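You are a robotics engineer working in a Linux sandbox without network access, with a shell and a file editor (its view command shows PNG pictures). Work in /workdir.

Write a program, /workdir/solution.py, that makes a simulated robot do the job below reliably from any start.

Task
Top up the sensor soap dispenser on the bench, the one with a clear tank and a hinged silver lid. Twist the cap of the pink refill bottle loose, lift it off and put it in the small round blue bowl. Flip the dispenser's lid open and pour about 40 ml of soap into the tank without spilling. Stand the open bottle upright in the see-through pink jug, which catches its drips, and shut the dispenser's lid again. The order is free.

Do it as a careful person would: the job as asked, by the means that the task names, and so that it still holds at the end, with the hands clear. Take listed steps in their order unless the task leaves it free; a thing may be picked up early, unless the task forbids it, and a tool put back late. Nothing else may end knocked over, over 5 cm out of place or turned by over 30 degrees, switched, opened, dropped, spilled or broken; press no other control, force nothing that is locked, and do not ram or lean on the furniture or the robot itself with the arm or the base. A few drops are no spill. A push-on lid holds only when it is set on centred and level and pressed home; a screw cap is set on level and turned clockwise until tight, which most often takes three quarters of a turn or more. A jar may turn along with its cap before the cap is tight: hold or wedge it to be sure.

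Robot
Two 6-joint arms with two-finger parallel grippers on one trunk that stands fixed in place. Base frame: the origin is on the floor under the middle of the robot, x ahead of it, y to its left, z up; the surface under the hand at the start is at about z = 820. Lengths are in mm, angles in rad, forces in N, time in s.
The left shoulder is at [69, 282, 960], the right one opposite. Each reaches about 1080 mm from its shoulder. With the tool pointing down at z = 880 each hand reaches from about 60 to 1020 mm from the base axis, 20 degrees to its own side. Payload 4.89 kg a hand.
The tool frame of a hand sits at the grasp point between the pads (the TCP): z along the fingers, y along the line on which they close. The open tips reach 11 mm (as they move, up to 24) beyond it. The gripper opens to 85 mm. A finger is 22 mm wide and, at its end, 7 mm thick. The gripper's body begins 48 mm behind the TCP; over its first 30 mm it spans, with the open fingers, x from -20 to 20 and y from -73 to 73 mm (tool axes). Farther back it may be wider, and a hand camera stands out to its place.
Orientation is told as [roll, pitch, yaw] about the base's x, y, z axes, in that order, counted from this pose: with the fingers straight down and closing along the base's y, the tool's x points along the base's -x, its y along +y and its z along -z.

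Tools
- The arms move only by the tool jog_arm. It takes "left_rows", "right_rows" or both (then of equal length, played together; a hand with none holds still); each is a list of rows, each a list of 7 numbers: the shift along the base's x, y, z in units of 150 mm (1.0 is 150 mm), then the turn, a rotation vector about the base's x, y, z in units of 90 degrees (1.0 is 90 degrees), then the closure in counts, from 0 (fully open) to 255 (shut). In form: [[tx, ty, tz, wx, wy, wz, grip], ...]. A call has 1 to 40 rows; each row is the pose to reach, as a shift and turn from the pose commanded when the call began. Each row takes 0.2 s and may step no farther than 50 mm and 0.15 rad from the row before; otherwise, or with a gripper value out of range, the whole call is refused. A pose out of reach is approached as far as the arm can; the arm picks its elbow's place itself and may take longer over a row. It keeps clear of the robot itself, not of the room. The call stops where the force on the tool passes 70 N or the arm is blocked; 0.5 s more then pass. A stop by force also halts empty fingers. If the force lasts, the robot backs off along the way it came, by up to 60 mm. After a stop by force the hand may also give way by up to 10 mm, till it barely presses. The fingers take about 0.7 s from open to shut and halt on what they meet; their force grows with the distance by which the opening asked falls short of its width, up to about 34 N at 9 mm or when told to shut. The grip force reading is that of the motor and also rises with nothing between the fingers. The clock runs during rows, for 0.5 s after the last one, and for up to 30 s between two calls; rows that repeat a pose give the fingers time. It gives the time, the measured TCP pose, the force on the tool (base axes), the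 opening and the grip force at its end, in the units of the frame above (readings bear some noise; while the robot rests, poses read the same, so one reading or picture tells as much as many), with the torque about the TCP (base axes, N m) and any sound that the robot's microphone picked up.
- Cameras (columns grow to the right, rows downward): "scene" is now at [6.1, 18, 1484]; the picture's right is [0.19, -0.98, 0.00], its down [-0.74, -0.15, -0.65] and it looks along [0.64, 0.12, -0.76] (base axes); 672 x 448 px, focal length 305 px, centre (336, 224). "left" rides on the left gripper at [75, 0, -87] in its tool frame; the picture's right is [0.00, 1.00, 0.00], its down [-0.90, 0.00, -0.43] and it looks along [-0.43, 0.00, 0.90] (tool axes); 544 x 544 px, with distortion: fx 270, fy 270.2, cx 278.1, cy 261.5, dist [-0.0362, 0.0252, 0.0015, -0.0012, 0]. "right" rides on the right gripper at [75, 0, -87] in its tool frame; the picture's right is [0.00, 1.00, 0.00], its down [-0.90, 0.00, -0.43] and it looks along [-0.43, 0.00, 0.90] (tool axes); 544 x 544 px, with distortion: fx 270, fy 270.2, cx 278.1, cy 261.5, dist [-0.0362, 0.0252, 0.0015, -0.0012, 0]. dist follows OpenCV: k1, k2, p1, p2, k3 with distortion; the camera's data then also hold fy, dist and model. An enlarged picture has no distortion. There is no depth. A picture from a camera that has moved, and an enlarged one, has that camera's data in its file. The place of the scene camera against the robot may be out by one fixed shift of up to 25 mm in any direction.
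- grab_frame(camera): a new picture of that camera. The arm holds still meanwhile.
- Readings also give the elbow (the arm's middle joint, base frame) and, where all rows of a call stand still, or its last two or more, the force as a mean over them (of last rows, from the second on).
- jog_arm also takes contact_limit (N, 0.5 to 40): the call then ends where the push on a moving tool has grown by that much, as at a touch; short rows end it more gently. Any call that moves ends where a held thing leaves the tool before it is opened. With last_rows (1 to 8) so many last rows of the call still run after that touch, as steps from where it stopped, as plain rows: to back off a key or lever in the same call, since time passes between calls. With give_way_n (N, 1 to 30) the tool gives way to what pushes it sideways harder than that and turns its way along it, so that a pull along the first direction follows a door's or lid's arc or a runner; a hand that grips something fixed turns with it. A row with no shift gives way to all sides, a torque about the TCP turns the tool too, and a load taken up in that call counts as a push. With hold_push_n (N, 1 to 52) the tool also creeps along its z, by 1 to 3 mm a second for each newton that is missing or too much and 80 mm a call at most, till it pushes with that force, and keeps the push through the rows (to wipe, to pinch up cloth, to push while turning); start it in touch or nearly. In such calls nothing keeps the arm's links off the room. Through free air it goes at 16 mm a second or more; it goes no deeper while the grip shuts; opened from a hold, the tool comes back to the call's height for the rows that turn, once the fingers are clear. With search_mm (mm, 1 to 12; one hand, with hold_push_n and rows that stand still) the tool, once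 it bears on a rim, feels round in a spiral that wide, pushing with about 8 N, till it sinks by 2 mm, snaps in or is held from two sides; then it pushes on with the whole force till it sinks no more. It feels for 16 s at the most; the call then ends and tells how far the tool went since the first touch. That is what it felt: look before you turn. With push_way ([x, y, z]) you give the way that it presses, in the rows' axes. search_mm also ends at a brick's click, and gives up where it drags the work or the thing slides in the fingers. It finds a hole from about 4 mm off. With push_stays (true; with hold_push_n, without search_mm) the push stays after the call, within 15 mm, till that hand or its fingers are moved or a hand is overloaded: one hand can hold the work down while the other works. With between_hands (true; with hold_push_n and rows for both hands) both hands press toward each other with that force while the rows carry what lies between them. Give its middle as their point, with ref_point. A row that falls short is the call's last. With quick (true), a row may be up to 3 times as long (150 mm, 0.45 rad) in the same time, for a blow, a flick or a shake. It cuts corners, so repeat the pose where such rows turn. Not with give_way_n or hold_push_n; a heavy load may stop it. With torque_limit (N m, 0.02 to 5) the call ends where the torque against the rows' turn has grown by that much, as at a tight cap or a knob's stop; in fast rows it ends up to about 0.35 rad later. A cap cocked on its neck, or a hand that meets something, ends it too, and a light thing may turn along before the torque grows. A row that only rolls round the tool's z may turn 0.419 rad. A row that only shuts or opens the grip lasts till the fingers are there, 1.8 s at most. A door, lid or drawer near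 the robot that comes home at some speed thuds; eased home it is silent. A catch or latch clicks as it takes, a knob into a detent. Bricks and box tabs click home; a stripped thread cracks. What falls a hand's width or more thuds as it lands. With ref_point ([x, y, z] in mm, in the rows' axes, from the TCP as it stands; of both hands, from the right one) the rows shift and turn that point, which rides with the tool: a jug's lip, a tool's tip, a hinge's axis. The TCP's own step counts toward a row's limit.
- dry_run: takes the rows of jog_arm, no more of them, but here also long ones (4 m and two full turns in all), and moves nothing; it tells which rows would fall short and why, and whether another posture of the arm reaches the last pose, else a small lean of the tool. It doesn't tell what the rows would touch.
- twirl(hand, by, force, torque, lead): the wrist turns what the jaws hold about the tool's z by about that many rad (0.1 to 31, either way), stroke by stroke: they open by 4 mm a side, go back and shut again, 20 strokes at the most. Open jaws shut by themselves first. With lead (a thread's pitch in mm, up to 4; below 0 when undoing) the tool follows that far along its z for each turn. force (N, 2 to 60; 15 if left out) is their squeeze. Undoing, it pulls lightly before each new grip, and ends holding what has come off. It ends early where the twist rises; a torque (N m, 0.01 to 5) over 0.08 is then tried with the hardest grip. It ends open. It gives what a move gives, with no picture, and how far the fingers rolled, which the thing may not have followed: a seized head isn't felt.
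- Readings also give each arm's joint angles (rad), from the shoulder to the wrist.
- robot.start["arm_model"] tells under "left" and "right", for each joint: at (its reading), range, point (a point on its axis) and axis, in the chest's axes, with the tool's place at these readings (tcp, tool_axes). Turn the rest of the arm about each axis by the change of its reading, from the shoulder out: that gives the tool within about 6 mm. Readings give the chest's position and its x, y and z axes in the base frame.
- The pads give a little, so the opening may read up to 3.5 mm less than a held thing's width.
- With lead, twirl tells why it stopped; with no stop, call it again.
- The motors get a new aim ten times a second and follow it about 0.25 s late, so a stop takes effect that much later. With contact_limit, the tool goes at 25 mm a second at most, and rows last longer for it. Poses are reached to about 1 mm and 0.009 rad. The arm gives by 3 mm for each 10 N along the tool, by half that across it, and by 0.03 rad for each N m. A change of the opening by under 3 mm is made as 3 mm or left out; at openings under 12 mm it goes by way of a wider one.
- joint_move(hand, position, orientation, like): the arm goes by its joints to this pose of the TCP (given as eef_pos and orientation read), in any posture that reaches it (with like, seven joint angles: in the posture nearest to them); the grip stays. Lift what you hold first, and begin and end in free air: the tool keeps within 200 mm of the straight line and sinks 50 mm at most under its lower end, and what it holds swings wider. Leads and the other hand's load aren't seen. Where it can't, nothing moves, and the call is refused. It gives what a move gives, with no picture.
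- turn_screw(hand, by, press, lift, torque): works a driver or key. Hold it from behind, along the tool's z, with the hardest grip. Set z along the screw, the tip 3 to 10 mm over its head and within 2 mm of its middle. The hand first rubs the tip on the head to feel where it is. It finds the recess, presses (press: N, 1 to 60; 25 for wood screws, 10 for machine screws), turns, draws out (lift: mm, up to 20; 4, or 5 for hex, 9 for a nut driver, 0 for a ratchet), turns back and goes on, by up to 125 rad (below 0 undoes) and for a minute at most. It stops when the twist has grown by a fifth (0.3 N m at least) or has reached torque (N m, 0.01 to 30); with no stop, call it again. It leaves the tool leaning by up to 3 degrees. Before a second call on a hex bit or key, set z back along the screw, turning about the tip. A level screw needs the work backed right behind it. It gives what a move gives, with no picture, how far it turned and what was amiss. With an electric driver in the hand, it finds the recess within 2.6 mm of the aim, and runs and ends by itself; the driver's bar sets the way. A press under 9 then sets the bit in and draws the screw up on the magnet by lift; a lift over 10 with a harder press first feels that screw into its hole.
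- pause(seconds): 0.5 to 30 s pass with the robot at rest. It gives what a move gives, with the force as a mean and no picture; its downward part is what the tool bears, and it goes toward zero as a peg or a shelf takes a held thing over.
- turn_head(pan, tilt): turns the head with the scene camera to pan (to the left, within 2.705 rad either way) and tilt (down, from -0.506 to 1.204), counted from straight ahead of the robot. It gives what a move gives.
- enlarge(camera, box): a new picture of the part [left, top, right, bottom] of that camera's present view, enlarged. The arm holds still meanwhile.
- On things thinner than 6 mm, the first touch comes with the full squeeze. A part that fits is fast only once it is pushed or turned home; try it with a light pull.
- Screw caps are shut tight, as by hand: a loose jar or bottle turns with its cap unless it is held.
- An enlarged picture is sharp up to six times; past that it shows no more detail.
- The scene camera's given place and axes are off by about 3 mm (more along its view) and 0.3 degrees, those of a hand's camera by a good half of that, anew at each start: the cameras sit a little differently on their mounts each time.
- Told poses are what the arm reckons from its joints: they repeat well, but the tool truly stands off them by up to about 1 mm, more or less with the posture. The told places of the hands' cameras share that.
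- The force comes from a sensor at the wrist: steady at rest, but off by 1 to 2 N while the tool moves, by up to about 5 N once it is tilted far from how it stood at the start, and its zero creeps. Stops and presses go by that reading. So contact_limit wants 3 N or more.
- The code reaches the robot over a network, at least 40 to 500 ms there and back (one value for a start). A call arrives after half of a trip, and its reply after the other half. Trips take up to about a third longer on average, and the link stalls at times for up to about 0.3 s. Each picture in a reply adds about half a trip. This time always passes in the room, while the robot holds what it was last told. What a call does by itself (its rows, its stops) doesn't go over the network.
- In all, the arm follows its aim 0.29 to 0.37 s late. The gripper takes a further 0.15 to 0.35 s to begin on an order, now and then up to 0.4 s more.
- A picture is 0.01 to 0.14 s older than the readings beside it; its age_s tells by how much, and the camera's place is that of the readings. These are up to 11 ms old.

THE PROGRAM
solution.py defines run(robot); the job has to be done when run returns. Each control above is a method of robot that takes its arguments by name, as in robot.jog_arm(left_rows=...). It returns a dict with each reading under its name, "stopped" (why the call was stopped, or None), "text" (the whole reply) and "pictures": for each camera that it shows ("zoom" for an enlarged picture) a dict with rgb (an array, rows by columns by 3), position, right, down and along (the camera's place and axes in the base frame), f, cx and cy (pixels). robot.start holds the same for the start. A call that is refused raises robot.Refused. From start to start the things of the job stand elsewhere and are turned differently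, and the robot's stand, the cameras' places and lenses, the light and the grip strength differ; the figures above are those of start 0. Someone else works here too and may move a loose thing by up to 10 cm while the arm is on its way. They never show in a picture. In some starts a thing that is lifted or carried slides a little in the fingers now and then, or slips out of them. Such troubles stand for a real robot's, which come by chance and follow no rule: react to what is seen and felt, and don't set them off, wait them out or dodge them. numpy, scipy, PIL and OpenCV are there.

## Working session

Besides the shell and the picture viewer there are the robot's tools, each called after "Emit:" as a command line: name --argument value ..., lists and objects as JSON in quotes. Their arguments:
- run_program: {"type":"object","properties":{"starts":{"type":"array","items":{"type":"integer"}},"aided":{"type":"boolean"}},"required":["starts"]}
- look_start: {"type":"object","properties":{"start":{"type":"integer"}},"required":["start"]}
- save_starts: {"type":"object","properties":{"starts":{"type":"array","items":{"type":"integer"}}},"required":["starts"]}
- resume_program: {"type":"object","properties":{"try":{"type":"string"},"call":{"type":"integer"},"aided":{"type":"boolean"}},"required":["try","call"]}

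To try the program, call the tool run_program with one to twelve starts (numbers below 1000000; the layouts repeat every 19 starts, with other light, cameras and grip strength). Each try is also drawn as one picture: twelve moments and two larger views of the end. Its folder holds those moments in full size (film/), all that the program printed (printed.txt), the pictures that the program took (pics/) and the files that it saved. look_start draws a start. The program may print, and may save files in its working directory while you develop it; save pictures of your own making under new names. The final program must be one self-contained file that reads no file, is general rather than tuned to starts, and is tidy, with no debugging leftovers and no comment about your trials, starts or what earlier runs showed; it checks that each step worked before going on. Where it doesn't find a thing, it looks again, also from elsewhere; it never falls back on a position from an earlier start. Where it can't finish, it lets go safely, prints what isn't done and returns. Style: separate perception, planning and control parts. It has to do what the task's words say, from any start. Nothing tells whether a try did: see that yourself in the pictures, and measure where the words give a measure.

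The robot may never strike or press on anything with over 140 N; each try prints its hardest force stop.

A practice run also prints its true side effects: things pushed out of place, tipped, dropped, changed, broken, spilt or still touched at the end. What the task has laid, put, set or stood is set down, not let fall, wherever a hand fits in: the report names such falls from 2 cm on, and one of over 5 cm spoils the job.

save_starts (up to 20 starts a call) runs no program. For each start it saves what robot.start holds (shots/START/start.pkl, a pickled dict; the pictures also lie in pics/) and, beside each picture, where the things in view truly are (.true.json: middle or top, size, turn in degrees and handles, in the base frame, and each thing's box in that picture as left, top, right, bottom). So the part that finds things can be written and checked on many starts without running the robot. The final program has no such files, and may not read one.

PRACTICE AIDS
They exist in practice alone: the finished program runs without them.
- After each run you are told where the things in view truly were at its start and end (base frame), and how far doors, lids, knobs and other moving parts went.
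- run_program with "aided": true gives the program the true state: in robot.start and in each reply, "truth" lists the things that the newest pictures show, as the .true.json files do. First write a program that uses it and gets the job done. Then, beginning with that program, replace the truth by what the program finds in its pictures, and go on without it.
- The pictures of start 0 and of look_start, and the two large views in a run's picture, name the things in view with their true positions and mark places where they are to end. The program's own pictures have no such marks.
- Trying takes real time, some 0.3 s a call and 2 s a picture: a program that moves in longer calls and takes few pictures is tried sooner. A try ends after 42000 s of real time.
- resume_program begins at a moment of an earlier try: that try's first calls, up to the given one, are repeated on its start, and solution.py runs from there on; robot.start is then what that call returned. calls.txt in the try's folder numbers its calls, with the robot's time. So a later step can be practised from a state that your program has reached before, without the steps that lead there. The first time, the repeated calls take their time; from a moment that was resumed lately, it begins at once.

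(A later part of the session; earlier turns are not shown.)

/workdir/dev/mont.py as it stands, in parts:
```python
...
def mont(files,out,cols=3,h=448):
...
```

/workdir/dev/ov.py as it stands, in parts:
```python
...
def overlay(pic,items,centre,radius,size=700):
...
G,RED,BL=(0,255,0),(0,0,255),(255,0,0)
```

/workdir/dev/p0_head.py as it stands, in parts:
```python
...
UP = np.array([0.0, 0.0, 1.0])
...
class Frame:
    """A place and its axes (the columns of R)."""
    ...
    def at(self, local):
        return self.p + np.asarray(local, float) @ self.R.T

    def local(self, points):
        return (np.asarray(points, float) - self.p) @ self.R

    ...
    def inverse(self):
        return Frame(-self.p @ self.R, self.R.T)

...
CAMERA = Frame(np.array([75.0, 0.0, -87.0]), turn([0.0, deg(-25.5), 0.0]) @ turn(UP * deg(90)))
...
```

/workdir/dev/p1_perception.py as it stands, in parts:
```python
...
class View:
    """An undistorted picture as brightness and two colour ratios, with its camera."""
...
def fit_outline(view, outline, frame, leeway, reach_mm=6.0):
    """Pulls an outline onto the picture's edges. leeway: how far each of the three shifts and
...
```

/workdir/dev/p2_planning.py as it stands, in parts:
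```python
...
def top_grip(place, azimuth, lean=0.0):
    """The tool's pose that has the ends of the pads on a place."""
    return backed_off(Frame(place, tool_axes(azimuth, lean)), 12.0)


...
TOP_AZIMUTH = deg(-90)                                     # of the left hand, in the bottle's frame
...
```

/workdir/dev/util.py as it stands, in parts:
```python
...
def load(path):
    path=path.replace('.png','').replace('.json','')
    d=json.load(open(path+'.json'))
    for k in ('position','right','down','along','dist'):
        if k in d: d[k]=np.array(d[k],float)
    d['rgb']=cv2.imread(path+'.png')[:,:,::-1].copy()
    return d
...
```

Emit:
run_program --starts '[100,101,102,103,104,105,106,107,108,109,110,111]'

```text
start 100: the program ran to its end; ended at 382 s after 189 calls; force stops 0; side effects: none; picture: runs/023_start100/film.png
truly, at the start (base frame, mm): soap refill bottle middle [462.0, 30.0, 894.0], turned -22.0 degrees; soap bowl middle [537.0, 184.0, 840.0], turned 64.0 degrees; sensor soap dispenser lid middle [458.0, -114.0, 975.0], turned to -0.0 degrees (shut 0.0, open 100.0); sensor soap dispenser middle [431.0, -130.0, 895.0], turned -60.0 degrees; pink mug top [484.0, 338.0, 824.0], turned 89.0 degrees; sensor soap dispenser switch middle [390.0, -153.0, 973.0], turned to -0.0 degrees (shut 0.0, open 24.0); soap refill bottle cap middle [462.0, 30.0, 961.0], turned -22.0 degrees; tumbler middle [670.0, -230.0, 868.0], turned -90.0 degrees; bath thermometer button middle [631.0, -330.0, 834.0], slid to -0.0 (shut 0.0, open 2.0); bath thermometer middle [701.0, -330.0, 826.0], turned 0.0 degrees; measuring jug middle [684.0, -99.0, 883.0], turned -150.0 degrees
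truly, at the end (base frame, mm): soap refill bottle middle [485.0, 339.0, 898.0], turned 102.0 degrees; soap bowl middle [537.0, 186.0, 840.0], turned 63.0 degrees; sensor soap dispenser lid middle [461.0, -111.0, 975.0], turned to -0.0 degrees (shut 0.0, open 100.0); sensor soap dispenser middle [434.0, -126.0, 895.0], turned -60.0 degrees; sensor soap dispenser switch middle [393.0, -150.0, 973.0], turned to -0.0 degrees (shut 0.0, open 24.0); water mug middle [484.0, 356.0, 877.0], turned 89.0 degrees
truly, parts that move: sensor soap dispenser lid turns from 0 (shut) to 100 (open) degrees: -0 at the start, -0 to 98 on the way, -0 at the end; sensor soap dispenser switch turns from 0 (shut) to 24 (open) degrees: -0 at the start, -0 to -0 on the way, -0 at the end; bath thermometer button slides from 0 (shut) to 2 (open) mm: -0 at the start, -0 to -0 on the way, -0 at the end; electric toothbrush button slides from 0 (shut) to 2 (open) mm: -0 at the start, -0 to -0 on the way, -0 at the end; battery tester test button slides from 0 (shut) to 2 (open) mm: -0 at the start, -0 to -0 on the way, -0 at the end; make-up drawer slides from 0 (shut) to 495 (open) mm: 0 at the start, 0 to 0 on the way, 0 at the end; battery tester minus spring slides from 0 (shut) to 3 (open) mm: -0 at the start, -0 to -0 on the way, -0 at the end
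Done: about 42 ml of soap poured.

start 101: the program ran to its end; ended at 331 s after 183 calls; force stops 0; side effects: none; picture: runs/023_start101/film.png
truly, at the start (base frame, mm): soap refill bottle middle [435.0, -121.0, 894.0], turned -151.0 degrees; soap bowl middle [441.0, 194.0, 840.0], turned -21.0 degrees; sensor soap dispenser lid middle [470.0, -339.0, 975.0], turned to -0.0 degrees (shut 0.0, open 100.0); sensor soap dispenser middle [441.0, -329.0, 895.0], turned -109.0 degrees; pink mug top [503.0, 417.0, 824.0], turned -129.0 degrees; soap refill bottle cap middle [435.0, -121.0, 961.0], turned -151.0 degrees; sensor soap dispenser switch middle [396.0, -314.0, 973.0], turned to -0.0 degrees (shut 0.0, open 24.0)
truly, at the end (base frame, mm): soap refill bottle middle [502.0, 419.0, 898.0], turned 0.0 degrees; soap bowl middle [441.0, 194.0, 840.0], turned -21.0 degrees; sensor soap dispenser lid middle [473.0, -341.0, 975.0], turned to -0.0 degrees (shut 0.0, open 100.0); sensor soap dispenser middle [443.0, -331.0, 895.0], turned -108.0 degrees; pink mug top [503.0, 417.0, 824.0], turned -129.0 degrees; sensor soap dispenser switch middle [399.0, -316.0, 973.0], turned to -0.0 degrees (shut 0.0, open 24.0); water mug middle [491.0, 403.0, 877.0], turned -129.0 degrees; soap refill bottle cap middle [441.0, 195.0, 839.0], turned 60.0 degrees
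truly, parts that move: sensor soap dispenser lid turns from 0 (shut) to 100 (open) degrees: -0 at the start, -0 to 99.5 on the way, -0 at the end; sensor soap dispenser switch turns from 0 (shut) to 24 (open) degrees: -0 at the start, -0 to -0 on the way, -0 at the end; bath thermometer button slides from 0 (shut) to 2 (open) mm: -0 at the start, -0 to -0 on the way, -0 at the end; make-up drawer slides from 0 (shut) to 495 (open) mm: 0 at the start, 0 to 0 on the way, 0 at the end; electric toothbrush button slides from 0 (shut) to 2 (open) mm: -0 at the start, -0 to -0 on the way, -0 at the end; battery tester test button slides from 0 (shut) to 2 (open) mm: -0 at the start, -0 to -0 on the way, -0 at the end; battery tester minus spring slides from 0 (shut) to 3 (open) mm: -0 at the start, -0 to -0 on the way, -0 at the end; dental drawer slides from 0 (shut) to 495 (open) mm: 0 at the start, 0 to 0 on the way, 0 at the end
Done: about 39 ml of soap poured.

start 102: the program ran to its end; ended at 465 s after 204 calls; force stops 0; side effects: none; picture: runs/023_start102/film.png
truly, at the start (base frame, mm): soap refill bottle middle [512.0, -187.0, 894.0], turned 138.0 degrees; soap bowl middle [378.0, -91.0, 840.0], turned 64.0 degrees; sensor soap dispenser lid middle [405.0, -356.0, 975.0], turned to -0.0 degrees (shut 0.0, open 100.0); sensor soap dispenser middle [397.0, -326.0, 895.0], turned -165.0 degrees; pink mug top [424.0, 447.0, 824.0], turned 149.0 degrees; soap refill bottle cap middle [512.0, -187.0, 961.0], turned 138.0 degrees; sensor soap dispenser switch middle [385.0, -280.0, 973.0], turned to -0.0 degrees (shut 0.0, open 24.0); sponge middle [510.0, -580.0, 838.0]; electric toothbrush button middle [705.0, 0.0, 920.0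], slid to -0.0 (shut 0.0, open 2.0); bath thermometer button middle [631.0, -380.0, 834.0], slid to -0.0 (shut 0.0, open 2.0); tumbler middle [670.0, -280.0, 868.0], turned -90.0 degrees; bath thermometer middle [701.0, -380.0, 826.0], turned 0.0 degrees; electric toothbrush middle [720.0, 0.0, 931.0], turned -90.0 degrees; battery tester test button middle [645.0, 86.0, 839.0], slid to -0.0 (shut 0.0, open 2.0); powder brush middle [635.0, -579.0, 837.0], turned -90.0 degrees
truly, at the end (base frame, mm): soap refill bottle middle [424.0, 445.0, 898.0], turned 84.0 degrees; soap bowl middle [379.0, -90.0, 840.0], turned 64.0 degrees; sensor soap dispenser lid middle [405.0, -357.0, 975.0], turned to -0.0 degrees (shut 0.0, open 100.0); sensor soap dispenser middle [398.0, -326.0, 895.0], turned -166.0 degrees; pink mug top [424.0, 447.0, 824.0], turned 149.0 degrees; sensor soap dispenser switch middle [386.0, -280.0, 973.0], turned to -0.0 degrees (shut 0.0, open 24.0); water mug middle [409.0, 456.0, 877.0], turned 149.0 degrees
truly, parts that move: sensor soap dispenser lid turns from 0 (shut) to 100 (open) degrees: -0 at the start, -0 to 96.2 on the way, -0 at the end; sensor soap dispenser switch turns from 0 (shut) to 24 (open) degrees: -0 at the start, -0 to -0 on the way, -0 at the end; electric toothbrush button slides from 0 (shut) to 2 (open) mm: -0 at the start, -0 to -0 on the way, -0 at the end; bath thermometer button slides from 0 (shut) to 2 (open) mm: -0 at the start, -0 to -0 on the way, -0 at the end; battery tester test button slides from 0 (shut) to 2 (open) mm: -0 at the start, -0 to -0 on the way, -0 at the end; make-up drawer slides from 0 (shut) to 495 (open) mm: 0 at the start, 0 to 0 on the way, 0 at the end; battery tester minus spring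 slides from 0 (shut) to 3 (open) mm: -0 at the start, -0 to -0 on the way, -0 at the end; dental drawer slides from 0 (shut) to 495 (open) mm: 0 at the start, 0 to 0 on the way, 0 at the end
pass_to_left: the bottle's top is not where it should be
pass_to_left: the bottle's top is not where it should be
pass_to_left: the bottle's top is not where it should be
pass_to_left: the bottle's top is not where it should be
Done: about 39 ml of soap poured.

start 103: the program ran to its end; ended at 390 s after 192 calls; force stops 0; side effects: none; picture: runs/023_start103/film.png
truly, at the start (base frame, mm): soap refill bottle middle [667.0, 121.0, 894.0], turned 116.0 degrees; soap bowl middle [504.0, 27.0, 840.0], turned 95.0 degrees; sensor soap dispenser lid middle [523.0, -354.0, 975.0], turned to -0.0 degrees (shut 0.0, open 100.0); sensor soap dispenser middle [539.0, -328.0, 895.0], turned 148.0 degrees; pink mug top [502.0, 466.0, 824.0], turned 61.0 degrees; sensor soap dispenser switch middle [564.0, -288.0, 973.0], turned to -0.0 degrees (shut 0.0, open 24.0); soap refill bottle cap middle [667.0, 121.0, 961.0], turned 116.0 degrees
truly, at the end (base frame, mm): soap refill bottle middle [500.0, 467.0, 898.0], turned -130.0 degrees; soap bowl middle [503.0, 27.0, 840.0], turned 95.0 degrees; sensor soap dispenser lid middle [522.0, -355.0, 975.0], turned to -0.0 degrees (shut 0.0, open 100.0); sensor soap dispenser middle [538.0, -328.0, 895.0], turned 150.0 degrees; pink mug top [502.0, 466.0, 824.0], turned 61.0 degrees; sensor soap dispenser switch middle [562.0, -287.0, 973.0], turned to -0.0 degrees (shut 0.0, open 24.0); water mug middle [511.0, 482.0, 877.0], turned 61.0 degrees
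truly, parts that move: sensor soap dispenser lid turns from 0 (shut) to 100 (open) degrees: -0 at the start, -0 to 96.4 on the way, -0 at the end; sensor soap dispenser switch turns from 0 (shut) to 24 (open) degrees: -0 at the start, -0 to -0 on the way, -0 at the end; bath thermometer button slides from 0 (shut) to 2 (open) mm: -0 at the start, -0 to -0 on the way, -0 at the end; make-up drawer slides from 0 (shut) to 495 (open) mm: 0 at the start, 0 to 0 on the way, 0 at the end; electric toothbrush button slides from 0 (shut) to 2 (open) mm: -0 at the start, -0 to -0 on the way, -0 at the end; battery tester test button slides from 0 (shut) to 2 (open) mm: -0 at the start, -0 to -0 on the way, -0 at the end; battery tester minus spring slides from 0 (shut) to 3 (open) mm: -0 at the start, -0 to -0 on the way, -0 at the end; dental drawer slides from 0 (shut) to 495 (open) mm: 0 at the start, 0 to 0 on the way, 0 at the end
Done: about 39 ml of soap poured.

start 104: the program ran to its end; ended at 394 s after 183 calls; force stops 0; side effects: none; picture: runs/023_start104/film.png
truly, at the start (base frame, mm): soap refill bottle middle [573.0, 26.0, 894.0], turned 114.0 degrees; soap bowl middle [473.0, 197.0, 840.0], turned 110.0 degrees; sensor soap dispenser lid middle [603.0, -132.0, 975.0], turned to -0.0 degrees (shut 0.0, open 100.0); sensor soap dispenser middle [573.0, -138.0, 895.0], turned -79.0 degrees; soap refill bottle cap middle [573.0, 26.0, 961.0], turned 114.0 degrees; sensor soap dispenser switch middle [526.0, -147.0, 973.0], turned to -0.0 degrees (shut 0.0, open 24.0); water mug middle [599.0, 373.0, 877.0], turned -26.0 degrees
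truly, at the end (base frame, mm): soap refill bottle middle [584.0, 383.0, 898.0], turned -106.0 degrees; soap bowl middle [474.0, 198.0, 840.0], turned 109.0 degrees; sensor soap dispenser lid middle [604.0, -132.0, 975.0], turned to -0.0 degrees (shut 0.0, open 100.0); sensor soap dispenser middle [573.0, -138.0, 895.0], turned -79.0 degrees; pink mug top [583.0, 381.0, 824.0], turned -26.0 degrees; sensor soap dispenser switch middle [527.0, -147.0, 973.0], turned to -0.0 degrees (shut 0.0, open 24.0); water mug middle [599.0, 373.0, 877.0], turned -26.0 degrees; soap refill bottle cap middle [475.0, 198.0, 839.0], turned -50.0 degrees
truly, parts that move: sensor soap dispenser lid turns from 0 (shut) to 100 (open) degrees: -0 at the start, -0 to 98.1 on the way, -0 at the end; sensor soap dispenser switch turns from 0 (shut) to 24 (open) degrees: -0 at the start, -0 to -0 on the way, -0 at the end; battery tester test button slides from 0 (shut) to 2 (open) mm: -0 at the start, -0 to -0 on the way, -0 at the end; electric toothbrush button slides from 0 (shut) to 2 (open) mm: -0 at the start, -0 to -0 on the way, -0 at the end; bath thermometer button slides from 0 (shut) to 2 (open) mm: -0 at the start, -0 to -0 on the way, -0 at the end; make-up drawer slides from 0 (shut) to 495 (open) mm: 0 at the start, 0 to 0 on the way, 0 at the end; battery tester minus spring slides from 0 (shut) to 3 (open) mm: -0 at the start, -0 to -0 on the way, -0 at the end; dental drawer slides from 0 (shut) to 495 (open) mm: 0 at the start, 0 to 0 on the way, 0 at the end
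Done: about 40 ml of soap poured.

start 105: the program ran to its end; ended at 407 s after 212 calls; force stops 0; side effects: none; picture: runs/023_start105/film.png
truly, at the start (base frame, mm): soap refill bottle middle [562.0, 21.0, 894.0], turned -117.0 degrees; soap bowl middle [368.0, -55.0, 840.0], turned -17.0 degrees; sensor soap dispenser lid middle [493.0, -139.0, 975.0], turned to -0.0 degrees (shut 0.0, open 100.0); sensor soap dispenser middle [499.0, -169.0, 895.0], turned 11.0 degrees; pink mug top [403.0, 316.0, 824.0], turned -102.0 degrees; sensor soap dispenser switch middle [509.0, -216.0, 973.0], turned to -0.0 degrees (shut 0.0, open 24.0); soap refill bottle cap middle [562.0, 21.0, 961.0], turned -117.0 degrees; tumbler middle [670.0, -280.0, 868.0], turned -90.0 degrees; measuring jug middle [684.0, -149.0, 883.0], turned -150.0 degrees; bath thermometer button middle [631.0, -380.0, 834.0], slid to -0.0 (shut 0.0, open 2.0); water mug middle [399.0, 298.0, 877.0], turned -102.0 degrees; bath thermometer middle [701.0, -380.0, 826.0], turned 0.0 degrees
truly, at the end (base frame, mm): soap refill bottle middle [400.0, 317.0, 898.0], turned 166.0 degrees; soap bowl middle [368.0, -54.0, 840.0], turned -17.0 degrees; sensor soap dispenser lid middle [493.0, -137.0, 975.0], turned to -0.0 degrees (shut 0.0, open 100.0); sensor soap dispenser middle [499.0, -168.0, 895.0], turned 10.0 degrees; pink mug top [403.0, 316.0, 824.0], turned -101.0 degrees; sensor soap dispenser switch middle [507.0, -215.0, 973.0], turned to -0.0 degrees (shut 0.0, open 24.0); water mug middle [399.0, 298.0, 877.0], turned -101.0 degrees
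truly, parts that move: sensor soap dispenser lid turns from 0 (shut) to 100 (open) degrees: -0 at the start, -0 to 96.8 on the way, -0 at the end; sensor soap dispenser switch turns from 0 (shut) to 24 (open) degrees: -0 at the start, -0 to -0 on the way, -0 at the end; bath thermometer button slides from 0 (shut) to 2 (open) mm: -0 at the start, -0 to -0 on the way, -0 at the end; electric toothbrush button slides from 0 (shut) to 2 (open) mm: -0 at the start, -0 to -0 on the way, -0 at the end; battery tester test button slides from 0 (shut) to 2 (open) mm: -0 at the start, -0 to -0 on the way, -0 at the end; make-up drawer slides from 0 (shut) to 495 (open) mm: 0 at the start, 0 to 0 on the way, 0 at the end; battery tester minus spring slides from 0 (shut) to 3 (open) mm: -0 at the start, -0 to -0 on the way, -0 at the end; dental drawer slides from 0 (shut) to 495 (open) mm: 0 at the start, 0 to 0 on the way, 0 at the end
pass_to_left: the bottle's top is not where it should be
pass_to_left: the bottle's top is not where it should be
pass_to_left: the bottle's top is not where it should be
pass_to_left: the bottle's top is not where it should be
Done: about 41 ml of soap poured.

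start 106: the program ran to its end; ended at 345 s after 182 calls; force stops 0; side effects: none; picture: runs/023_start106/film.png
truly, at the start (base frame, mm): soap refill bottle middle [619.0, 15.0, 894.0], turned 98.0 degrees; soap bowl middle [439.0, 116.0, 840.0], turned 155.0 degrees; sensor soap dispenser lid middle [576.0, -427.0, 975.0], turned to -0.0 degrees (shut 0.0, open 100.0); sensor soap dispenser middle [546.0, -433.0, 895.0], turned -79.0 degrees; pink mug top [500.0, 394.0, 824.0], turned -97.0 degrees; sensor soap dispenser switch middle [499.0, -442.0, 973.0], turned to -0.0 degrees (shut 0.0, open 24.0); soap refill bottle cap middle [619.0, 15.0, 961.0], turned 98.0 degrees
truly, at the end (base frame, mm): soap refill bottle middle [503.0, 395.0, 898.0], turned -161.0 degrees; soap bowl middle [440.0, 117.0, 840.0], turned 155.0 degrees; sensor soap dispenser lid middle [578.0, -426.0, 975.0], turned to -0.0 degrees (shut 0.0, open 100.0); sensor soap dispenser middle [547.0, -433.0, 895.0], turned -79.0 degrees; pink mug top [500.0, 394.0, 824.0], turned -97.0 degrees; sensor soap dispenser switch middle [501.0, -442.0, 973.0], turned to -0.0 degrees (shut 0.0, open 24.0); water mug middle [498.0, 376.0, 877.0], turned -97.0 degrees
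truly, parts that move: sensor soap dispenser lid turns from 0 (shut) to 100 (open) degrees: -0 at the start, -0 to 96 on the way, -0 at the end; sensor soap dispenser switch turns from 0 (shut) to 24 (open) degrees: -0 at the start, -0 to -0 on the way, -0 at the end; bath thermometer button slides from 0 (shut) to 2 (open) mm: -0 at the start, -0 to -0 on the way, -0 at the end; electric toothbrush button slides from 0 (shut) to 2 (open) mm: -0 at the start, -0 to -0 on the way, -0 at the end; battery tester test button slides from 0 (shut) to 2 (open) mm: -0 at the start, -0 to -0 on the way, -0 at the end; battery tester minus spring slides from 0 (shut) to 3 (open) mm: -0 at the start, -0 to -0 on the way, -0 at the end; dental drawer slides from 0 (shut) to 495 (open) mm: 0 at the start, 0 to 0 on the way, 0 at the end; make-up drawer slides from 0 (shut) to 495 (open) mm: 0 at the start, 0 to 0 on the way, 0 at the end
Done: about 40 ml of soap poured.

start 107: the program ran to its end; ended at 340 s after 182 calls; force stops 0; side effects: none; picture: runs/023_start107/film.png
truly, at the start (base frame, mm): soap refill bottle middle [424.0, 120.0, 894.0], turned -77.0 degrees; soap bowl middle [567.0, 97.0, 840.0], turned 158.0 degrees; sensor soap dispenser lid middle [557.0, -319.0, 975.0], turned to -0.0 degrees (shut 0.0, open 100.0); sensor soap dispenser middle [530.0, -305.0, 895.0], turned -117.0 degrees; pink mug top [511.0, 306.0, 824.0], turned -54.0 degrees; sensor soap dispenser switch middle [487.0, -283.0, 973.0], turned to -0.0 degrees (shut 0.0, open 24.0); soap refill bottle cap middle [424.0, 120.0, 961.0], turned -77.0 degrees
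truly, at the end (base frame, mm): soap refill bottle middle [510.0, 307.0, 898.0], turned 39.0 degrees; soap bowl middle [568.0, 98.0, 840.0], turned 159.0 degrees; sensor soap dispenser lid middle [558.0, -320.0, 975.0], turned to -0.0 degrees (shut 0.0, open 100.0); sensor soap dispenser middle [530.0, -307.0, 895.0], turned -115.0 degrees; pink mug top [511.0, 306.0, 824.0], turned -54.0 degrees; sensor soap dispenser switch middle [487.0, -286.0, 973.0], turned to -0.0 degrees (shut 0.0, open 24.0); water mug middle [522.0, 292.0, 877.0], turned -54.0 degrees
truly, parts that move: sensor soap dispenser lid turns from 0 (shut) to 100 (open) degrees: -0 at the start, -0 to 96.8 on the way, -0 at the end; sensor soap dispenser switch turns from 0 (shut) to 24 (open) degrees: -0 at the start, -0 to -0 on the way, -0 at the end; bath thermometer button slides from 0 (shut) to 2 (open) mm: -0 at the start, -0 to -0 on the way, -0 at the end; make-up drawer slides from 0 (shut) to 495 (open) mm: 0 at the start, 0 to 0 on the way, 0 at the end; battery tester minus spring slides from 0 (shut) to 3 (open) mm: -0 at the start, -0 to -0 on the way, -0 at the end; electric toothbrush button slides from 0 (shut) to 2 (open) mm: -0 at the start, -0 to -0 on the way, -0 at the end; battery tester test button slides from 0 (shut) to 2 (open) mm: -0 at the start, -0 to -0 on the way, -0 at the end; wax warmer dial turns from 0 (shut) to 160 (open) degrees: 0 at the start, 0 to 0 on the way, 0 at the end
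Done: about 39 ml of soap poured.

start 108: the program ran to its end; ended at 389 s after 191 calls; force stops 0; side effects: none; picture: runs/023_start108/film.png
truly, at the start (base frame, mm): soap refill bottle middle [651.0, 284.0, 894.0], turned -31.0 degrees; soap bowl middle [509.0, 80.0, 840.0], turned 67.0 degrees; sensor soap dispenser lid middle [490.0, -346.0, 975.0], turned to -0.0 degrees (shut 0.0, open 100.0); sensor soap dispenser middle [499.0, -316.0, 895.0], turned 165.0 degrees; pink mug top [553.0, 460.0, 824.0], turned -132.0 degrees; sensor soap dispenser switch middle [511.0, -270.0, 973.0], turned to -0.0 degrees (shut 0.0, open 24.0); soap refill bottle cap middle [651.0, 284.0, 961.0], turned -32.0 degrees
truly, at the end (base frame, mm): soap refill bottle middle [554.0, 460.0, 898.0], turned 84.0 degrees; soap bowl middle [509.0, 80.0, 840.0], turned 67.0 degrees; sensor soap dispenser lid middle [490.0, -347.0, 975.0], turned to -0.0 degrees (shut 0.0, open 100.0); sensor soap dispenser middle [498.0, -317.0, 895.0], turned 166.0 degrees; sensor soap dispenser switch middle [509.0, -271.0, 973.0], turned to -0.0 degrees (shut 0.0, open 24.0); water mug middle [541.0, 447.0, 877.0], turned -132.0 degrees
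truly, parts that move: sensor soap dispenser lid turns from 0 (shut) to 100 (open) degrees: -0 at the start, -0 to 97.7 on the way, -0 at the end; sensor soap dispenser switch turns from 0 (shut) to 24 (open) degrees: -0 at the start, -0 to -0 on the way, -0 at the end; bath thermometer button slides from 0 (shut) to 2 (open) mm: -0 at the start, -0 to -0 on the way, -0 at the end; make-up drawer slides from 0 (shut) to 495 (open) mm: 0 at the start, 0 to 0 on the way, 0 at the end; battery tester test button slides from 0 (shut) to 2 (open) mm: -0 at the start, -0 to -0 on the way, -0 at the end; electric toothbrush button slides from 0 (shut) to 2 (open) mm: -0 at the start, -0 to -0 on the way, -0 at the end; battery tester minus spring slides from 0 (shut) to 3 (open) mm: -0 at the start, -0 to -0 on the way, -0 at the end; wax warmer dial turns from 0 (shut) to 160 (open) degrees: 0 at the start, 0 to 0 on the way, 0 at the end
Done: about 41 ml of soap poured.

start 109: the program ran to its end; ended at 343 s after 189 calls; force stops 0; side effects: none; picture: runs/023_start109/film.png
truly, at the start (base frame, mm): soap refill bottle middle [538.0, 67.0, 894.0], turned 174.0 degrees; soap bowl middle [370.0, 48.0, 840.0], turned -5.0 degrees; sensor soap dispenser lid middle [446.0, -120.0, 975.0], turned to -0.0 degrees (shut 0.0, open 100.0); sensor soap dispenser middle [467.0, -143.0, 895.0], turned 43.0 degrees; pink mug top [439.0, 314.0, 824.0], turned -6.0 degrees; sensor soap dispenser switch middle [500.0, -178.0, 973.0], turned to -0.0 degrees (shut 0.0, open 24.0); soap refill bottle cap middle [538.0, 67.0, 961.0], turned 174.0 degrees; water mug middle [457.0, 312.0, 877.0], turned -6.0 degrees
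truly, at the end (base frame, mm): soap refill bottle middle [440.0, 315.0, 898.0], turned -80.0 degrees; soap bowl middle [370.0, 49.0, 840.0], turned -6.0 degrees; sensor soap dispenser lid middle [446.0, -120.0, 975.0], turned to -0.0 degrees (shut 0.0, open 100.0); sensor soap dispenser middle [467.0, -143.0, 895.0], turned 42.0 degrees; sensor soap dispenser switch middle [499.0, -178.0, 973.0], turned to -0.0 degrees (shut 0.0, open 24.0); water mug middle [457.0, 312.0, 877.0], turned -6.0 degrees
truly, parts that move: sensor soap dispenser lid turns from 0 (shut) to 100 (open) degrees: -0 at the start, -0 to 96.6 on the way, -0 at the end; sensor soap dispenser switch turns from 0 (shut) to 24 (open) degrees: -0 at the start, -0 to -0 on the way, -0 at the end; electric toothbrush button slides from 0 (shut) to 2 (open) mm: -0 at the start, -0 to -0 on the way, -0 at the end; bath thermometer button slides from 0 (shut) to 2 (open) mm: -0 at the start, -0 to -0 on the way, -0 at the end; battery tester test button slides from 0 (shut) to 2 (open) mm: -0 at the start, -0 to -0 on the way, -0 at the end; make-up drawer slides from 0 (shut) to 495 (open) mm: 0 at the start, 0 to 0 on the way, 0 at the end; battery tester minus spring slides from 0 (shut) to 3 (open) mm: -0 at the start, -0 to -0 on the way, -0 at the end
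Done: about 43 ml of soap poured.

start 110: the program ran to its end; ended at 355 s after 194 calls; force stops 0; side effects: none; picture: runs/023_start110/film.png
truly, at the start (base frame, mm): soap refill bottle middle [582.0, -49.0, 894.0], turned -130.0 degrees; soap bowl middle [497.0, 120.0, 840.0], turned 133.0 degrees; sensor soap dispenser lid middle [454.0, -243.0, 975.0], turned to -0.0 degrees (shut 0.0, open 100.0); sensor soap dispenser middle [484.0, -251.0, 895.0], turned 74.0 degrees; pink mug top [528.0, 288.0, 824.0], turned 42.0 degrees; soap refill bottle cap middle [582.0, -49.0, 961.0], turned -130.0 degrees; sensor soap dispenser switch middle [529.0, -265.0, 973.0], turned to -0.0 degrees (shut 0.0, open 24.0); water mug middle [541.0, 300.0, 877.0], turned 42.0 degrees
truly, at the end (base frame, mm): soap refill bottle middle [524.0, 290.0, 898.0], turned 5.0 degrees; soap bowl middle [498.0, 122.0, 840.0], turned 132.0 degrees; sensor soap dispenser lid middle [453.0, -242.0, 975.0], turned to -0.0 degrees (shut 0.0, open 100.0); sensor soap dispenser middle [483.0, -250.0, 895.0], turned 75.0 degrees; pink mug top [528.0, 288.0, 824.0], turned 42.0 degrees; sensor soap dispenser switch middle [529.0, -262.0, 973.0], turned to -0.0 degrees (shut 0.0, open 24.0); water mug middle [541.0, 300.0, 877.0], turned 42.0 degrees
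truly, parts that move: sensor soap dispenser lid turns from 0 (shut) to 100 (open) degrees: -0 at the start, -0 to 96.9 on the way, -0 at the end; sensor soap dispenser switch turns from 0 (shut) to 24 (open) degrees: -0 at the start, -0 to -0 on the way, -0 at the end; bath thermometer button slides from 0 (shut) to 2 (open) mm: -0 at the start, -0 to -0 on the way, -0 at the end; electric toothbrush button slides from 0 (shut) to 2 (open) mm: -0 at the start, -0 to -0 on the way, -0 at the end; make-up drawer slides from 0 (shut) to 495 (open) mm: 0 at the start, 0 to 0 on the way, 0 at the end; battery tester test button slides from 0 (shut) to 2 (open) mm: -0 at the start, -0 to -0 on the way, -0 at the end; battery tester minus spring slides from 0 (shut) to 3 (open) mm: -0 at the start, -0 to -0 on the way, -0 at the end
fetch_bottle: the bottle slipped out of the left hand
Done: about 39 ml of soap poured.

start 111: the program ran to its end; ended at 332 s after 185 calls; force stops 0; side effects: none; picture: runs/023_start111/film.png
truly, at the start (base frame, mm): soap refill bottle middle [621.0, -11.0, 894.0], turned 103.0 degrees; soap bowl middle [569.0, 92.0, 840.0], turned 4.0 degrees; sensor soap dispenser lid middle [524.0, -431.0, 975.0], turned to -0.0 degrees (shut 0.0, open 100.0); sensor soap dispenser middle [554.0, -424.0, 895.0], turned 103.0 degrees; sensor soap dispenser switch middle [600.0, -413.0, 973.0], turned to -0.0 degrees (shut 0.0, open 24.0); soap refill bottle cap middle [621.0, -11.0, 961.0], turned 103.0 degrees
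truly, at the end (base frame, mm): soap refill bottle middle [580.0, 222.0, 898.0], turned 178.0 degrees; soap bowl middle [568.0, 91.0, 840.0], turned 4.0 degrees; sensor soap dispenser lid middle [521.0, -433.0, 975.0], turned to -0.0 degrees (shut 0.0, open 100.0); sensor soap dispenser middle [551.0, -427.0, 895.0], turned 101.0 degrees; pink mug top [578.0, 223.0, 824.0], turned 170.0 degrees; sensor soap dispenser switch middle [598.0, -417.0, 973.0], turned to -0.0 degrees (shut 0.0, open 24.0); water mug middle [560.0, 226.0, 877.0], turned 170.0 degrees
truly, parts that move: sensor soap dispenser lid turns from 0 (shut) to 100 (open) degrees: -0 at the start, -0 to 99.5 on the way, -0 at the end; sensor soap dispenser switch turns from 0 (shut) to 24 (open) degrees: -0 at the start, -0 to -0 on the way, -0 at the end; bath thermometer button slides from 0 (shut) to 2 (open) mm: -0 at the start, -0 to -0 on the way, -0 at the end; make-up drawer slides from 0 (shut) to 495 (open) mm: 0 at the start, 0 to 0 on the way, 0 at the end; battery tester test button slides from 0 (shut) to 2 (open) mm: -0 at the start, -0 to -0 on the way, -0 at the end; battery tester minus spring slides from 0 (shut) to 3 (open) mm: -0 at the start, -0 to -0 on the way, -0 at the end; electric toothbrush button slides from 0 (shut) to 2 (open) mm: -0 at the start, -0 to -0 on the way, -0 at the end; dental drawer slides from 0 (shut) to 495 (open) mm: 0 at the start, 0 to 0 on the way, 0 at the end
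Done: about 40 ml of soap poured.
```

```bash
cd /workdir; cat dev/ov.py dev/lib.py dev/mont.py; for s in 102 105; do echo == $s; cut -c1-150 runs/023_start$s/calls.txt | tail -75 | head -50; ls runs/023_start$s/pics | grep png | tr '\n' ' '; done
```

```text
from lib import *
from util import load
import pickle,glob,re
def overlay(pic,items,centre,radius,size=700):
    v=View(pic); rgb=pic['rgb']
    if pic.get('dist') is not None:
        rgb=cv2.undistort(rgb,np.array([[v.focal[0],0,v.centre[0]],[0,v.focal[1],v.centre[1]],[0,0,1]]),np.array(pic['dist'],float))
    c=v.project(np.array(centre,float))[0]; h=radius*v.scale(np.array(centre,float)); s=size/(2*h)
    M=np.array([[s,0,size/2-s*c[0]],[0,s,size/2-s*c[1]]]); im=cv2.warpAffine(rgb[:,:,::-1].copy(),M,(size,size),flags=cv2.INTER_CUBIC)
    im=np.clip(im*(190/np.percentile(im,90)),0,255).astype(np.uint8)
    import lib
    for outline,f,col in items:
        _,px,_,_,seen=lib._drawn(v,outline,f.p[None],f.R[None])
        for q in px[seen]: cv2.circle(im,tuple(np.round((M@[*q,1])*8).astype(int).tolist()),10,col,-1,cv2.LINE_AA,3)
    return im
def truth(run):
    return pickle.load(open(run+'/truth.pkl','rb'))
G,RED,BL=(0,255,0),(0,0,255),(255,0,0)
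import sys,time; sys.path.insert(0,'/workdir/dev')
exec(''.join(open(f'/workdir/dev/{n}.py').read() for n in ('p0_head','p1_perception','p2_planning')))
import sys,cv2,numpy as np
def mont(files,out,cols=3,h=448):
    ims=[]
    for f in files:
        im=cv2.imread(f) if isinstance(f,str) else f
        s=h/im.shape[0]; im=cv2.resize(im,None,fx=s,fy=s,interpolation=cv2.INTER_AREA if s<1 else cv2.INTER_CUBIC)
        if isinstance(f,str): cv2.putText(im,f.split('/')[-1][:-4],(5,16),0,0.5,(0,255,0),1)
        ims.append(im)
    rows=[np.hstack(ims[i:i+cols]) for i in range(0,len(ims),cols)]
    W=max(r.shape[1] for r in rows)
    cv2.imwrite(out,np.vstack([np.pad(r,((0,0),(0,W-r.shape[1]),(0,0))) for r in rows]))
if __name__=='__main__':
    mont(sys.argv[4:],sys.argv[1],int(sys.argv[2]),int(sys.argv[3]))
== 102
130 243.0 s jog_arm
131 243.2 s grab_frame
132 243.5 s enlarge
133 245.3 s jog_arm
134 245.6 s grab_frame
135 245.9 s enlarge
136 250.7 s jog_arm
137 252.6 s jog_arm
138 259.5 s jog_arm
139 266.0 s jog_arm
140 273.9 s jog_arm
141 274.1 s grab_frame
142 277.0 s jog_arm
143 282.7 s jog_arm
144 286.3 s jog_arm
145 286.5 s grab_frame
146 292.3 s jog_arm
147 295.8 s jog_arm
148 297.2 s jog_arm
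149 297.4 s grab_frame
150 303.4 s jog_arm
151 306.9 s jog_arm
152 307.1 s grab_frame
153 313.2 s jog_arm
154 316.6 s jog_arm
155 318.1 s jog_arm
156 318.3 s grab_frame
157 324.1 s jog_arm
158 327.6 s jog_arm
159 327.8 s grab_frame
160 333.6 s jog_arm
161 337.2 s jog_arm
162 338.6 s jog_arm
163 338.8 s grab_frame
164 344.6 s jog_arm
165 348.1 s jog_arm
166 348.5 s grab_frame
167 354.4 s jog_arm
168 357.9 s jog_arm
169 367.1 s jog_arm
170 368.8 s jog_arm
171 371.3 s jog_arm
172 376.2 s jog_arm
173 378.3 s jog_arm
174 379.7 s jog_arm
175 386.6 s jog_arm
176 391.4 s jog_arm
177 391.6 s grab_frame
178 393.4 s jog_arm
179 394.7 s jog_arm
000_left.png 000_right.png 000_scene.png 005_scene.png 006_left.png 007_right.png 010_right.png 029_right.png 035_left.png 044_right.png 051_right.png 053_right.png 056_left.png 069_left.png 078_left.png 080_right.png 083_left.png 084_zoom.png 086_right.png 088_zoom.png 090_right.png 091_zoom.png 093_right.png 094_zoom.png 096_right.png 097_zoom.png 100_right.png 101_zoom.png 103_right.png 104_zoom.png 106_right.png 107_zoom.png 109_right.png 110_zoom.png 113_right.png 114_zoom.png 116_right.png 117_zoom.png 119_right.png 120_zoom.png 122_right.png 123_zoom.png 125_right.png 126_zoom.png 129_right.png 130_zoom.png 132_right.png 133_zoom.png 135_right.png 136_zoom.png 138_right.png 139_zoom.png 142_right.png 143_zoom.png 145_right.png 146_zoom.png 148_right.png 149_zoom.png 151_right.png 152_zoom.png 154_right.png 155_zoom.png 158_right.png 159_zoom.png 161_right.png 162_zoom.png 170_right.png 174_left.png 179_right.png 182_left.png 187_right.png 190_left.png 195_right.png 198_left.png 211_left.png 214_left.png 222_left.png 230_left.png 233_right.png 240_right.png == 105
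138 209.7 s grab_frame
139 209.8 s enlarge
140 211.6 s jog_arm
141 211.8 s grab_frame
142 211.9 s enlarge
143 213.5 s jog_arm
144 213.5 s grab_frame
145 213.7 s enlarge
146 218.2 s jog_arm
147 219.9 s jog_arm
148 223.6 s jog_arm
149 228.7 s jog_arm
150 237.6 s jog_arm
151 237.6 s grab_frame
152 240.4 s jog_arm
153 245.9 s jog_arm
154 249.2 s jog_arm
155 249.2 s grab_frame
156 254.8 s jog_arm
157 258.1 s jog_arm
158 259.3 s jog_arm
159 259.4 s grab_frame
160 264.9 s jog_arm
161 268.2 s jog_arm
162 268.3 s grab_frame
163 273.9 s jog_arm
164 277.2 s jog_arm
165 278.4 s jog_arm
166 278.5 s grab_frame
167 284.0 s jog_arm
168 287.3 s jog_arm
169 287.4 s grab_frame
170 292.9 s jog_arm
171 296.2 s jog_arm
172 297.5 s jog_arm
173 297.5 s grab_frame
174 303.1 s jog_arm
175 306.4 s jog_arm
176 306.4 s grab_frame
177 312.0 s jog_arm
178 315.3 s jog_arm
179 323.7 s jog_arm
180 326.0 s jog_arm
181 330.8 s jog_arm
182 332.7 s jog_arm
183 334.0 s jog_arm
184 339.7 s jog_arm
185 343.0 s jog_arm
186 343.1 s grab_frame
187 344.5 s jog_arm
000_left.png 000_right.png 000_scene.png 005_scene.png 006_left.png 007_right.png 010_right.png 029_right.png 035_left.png 044_right.png 050_right.png 052_right.png 054_left.png 068_left.png 077_left.png 079_right.png 082_left.png 083_zoom.png 085_right.png 086_zoom.png 088_right.png 089_zoom.png 092_right.png 093_zoom.png 095_right.png 096_zoom.png 098_right.png 099_zoom.png 101_right.png 102_zoom.png 105_right.png 106_zoom.png 108_right.png 109_zoom.png 111_right.png 112_zoom.png 114_right.png 115_zoom.png 117_right.png 118_zoom.png 121_right.png 122_zoom.png 124_right.png 125_zoom.png 127_right.png 128_zoom.png 130_right.png 131_zoom.png 133_right.png 134_zoom.png 137_right.png 138_zoom.png 140_right.png 141_zoom.png 143_right.png 144_zoom.png 146_right.png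 147_zoom.png 149_right.png 150_zoom.png 152_right.png 153_zoom.png 156_right.png 157_zoom.png 159_right.png 160_zoom.png 162_right.png 163_zoom.png 165_right.png 166_zoom.png 168_right.png 169_zoom.png 177_right.png 181_left.png 186_right.png 189_left.png 194_right.png 198_left.png 202_right.png 206_left.png 218_left.png 221_left.png 227_left.png 235_left.png 238_right.png 245_right.png 
```

View /workdir/runs/023_start102/film.png

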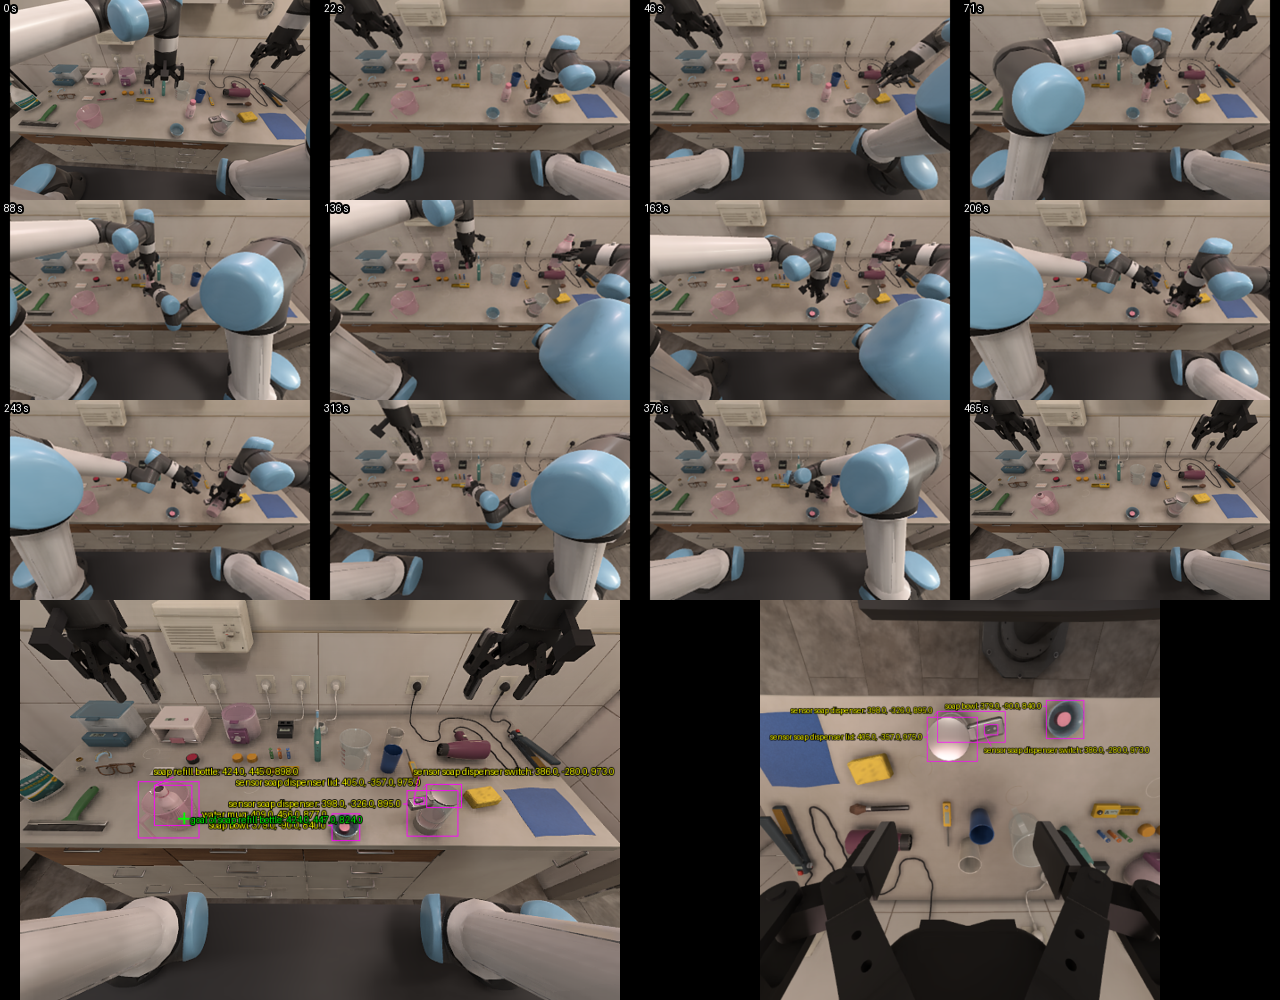

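```bash
cd /workdir/dev; cat > t_top.py <<'E'
from ov import *
import json
def expected_from(pic):
    cam=Frame(np.array(pic['position'],float),np.array([pic[k] for k in ('right','down','along')]).T)
    tool=cam*CAMERA.inverse()
    return tool*top_grip(UP*(143.5+75),TOP_AZIMUTH).inverse()
if __name__=='__main__':
    ims=[]
    for f in sys.argv[1:]:
        p=load(f); e=expected_from(p); v=View(p)
        c,m=(fit_outline(v,o,e,(8,8,0,0,0,0),9.0) for o in (cap_outline,mouth_outline))
        print(f,'cap',round(c[1],2),e.local(c[0].p).round(1),'mouth',round(m[1],2),e.local(m[0].p).round(1))
        ims.append(overlay(p,[(mouth_outline,e,BL),(mouth_outline,m[0],G)],e.at(UP*148),45,400))
    from mont import mont
    mont(ims,'../v/top.png',4,400)
E
R=../runs/023_start; python3 t_top.py ${R}102/pics/{174,182,190,198}_left.png ${R}105/pics/{181,189,198,206}_left.png
```

```text
../runs/023_start102/pics/174_left.png cap 0.55 [1.1 3.6 0. ] mouth 0.2 [ 0.4 -1.9 -0. ]
../runs/023_start102/pics/182_left.png cap 0.58 [0.1 2.7 0. ] mouth 0.33 [ 3.4 -4.3 -0. ]
../runs/023_start102/pics/190_left.png cap 0.57 [-0.3  3.6  0. ] mouth 0.32 [-3.1 -2.9 -0. ]
../runs/023_start102/pics/198_left.png cap 0.59 [0.5 4.3 0. ] mouth 0.22 [ 0.6 -1.6 -0. ]
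../runs/023_start105/pics/181_left.png cap 0.46 [1.1 3.2 0. ] mouth 0.4 [1.  2.6 0. ]
../runs/023_start105/pics/189_left.png cap 0.35 [ 1.6  2.3 -0. ] mouth 0.43 [ 0.9  3.1 -0. ]
../runs/023_start105/pics/198_left.png cap 0.42 [1.4 3.9 0. ] mouth 0.36 [-1.  3. -0.]
../runs/023_start105/pics/206_left.png cap 0.28 [1.9 2.5 0. ] mouth 0.28 [-3.   3.3  0. ]
```

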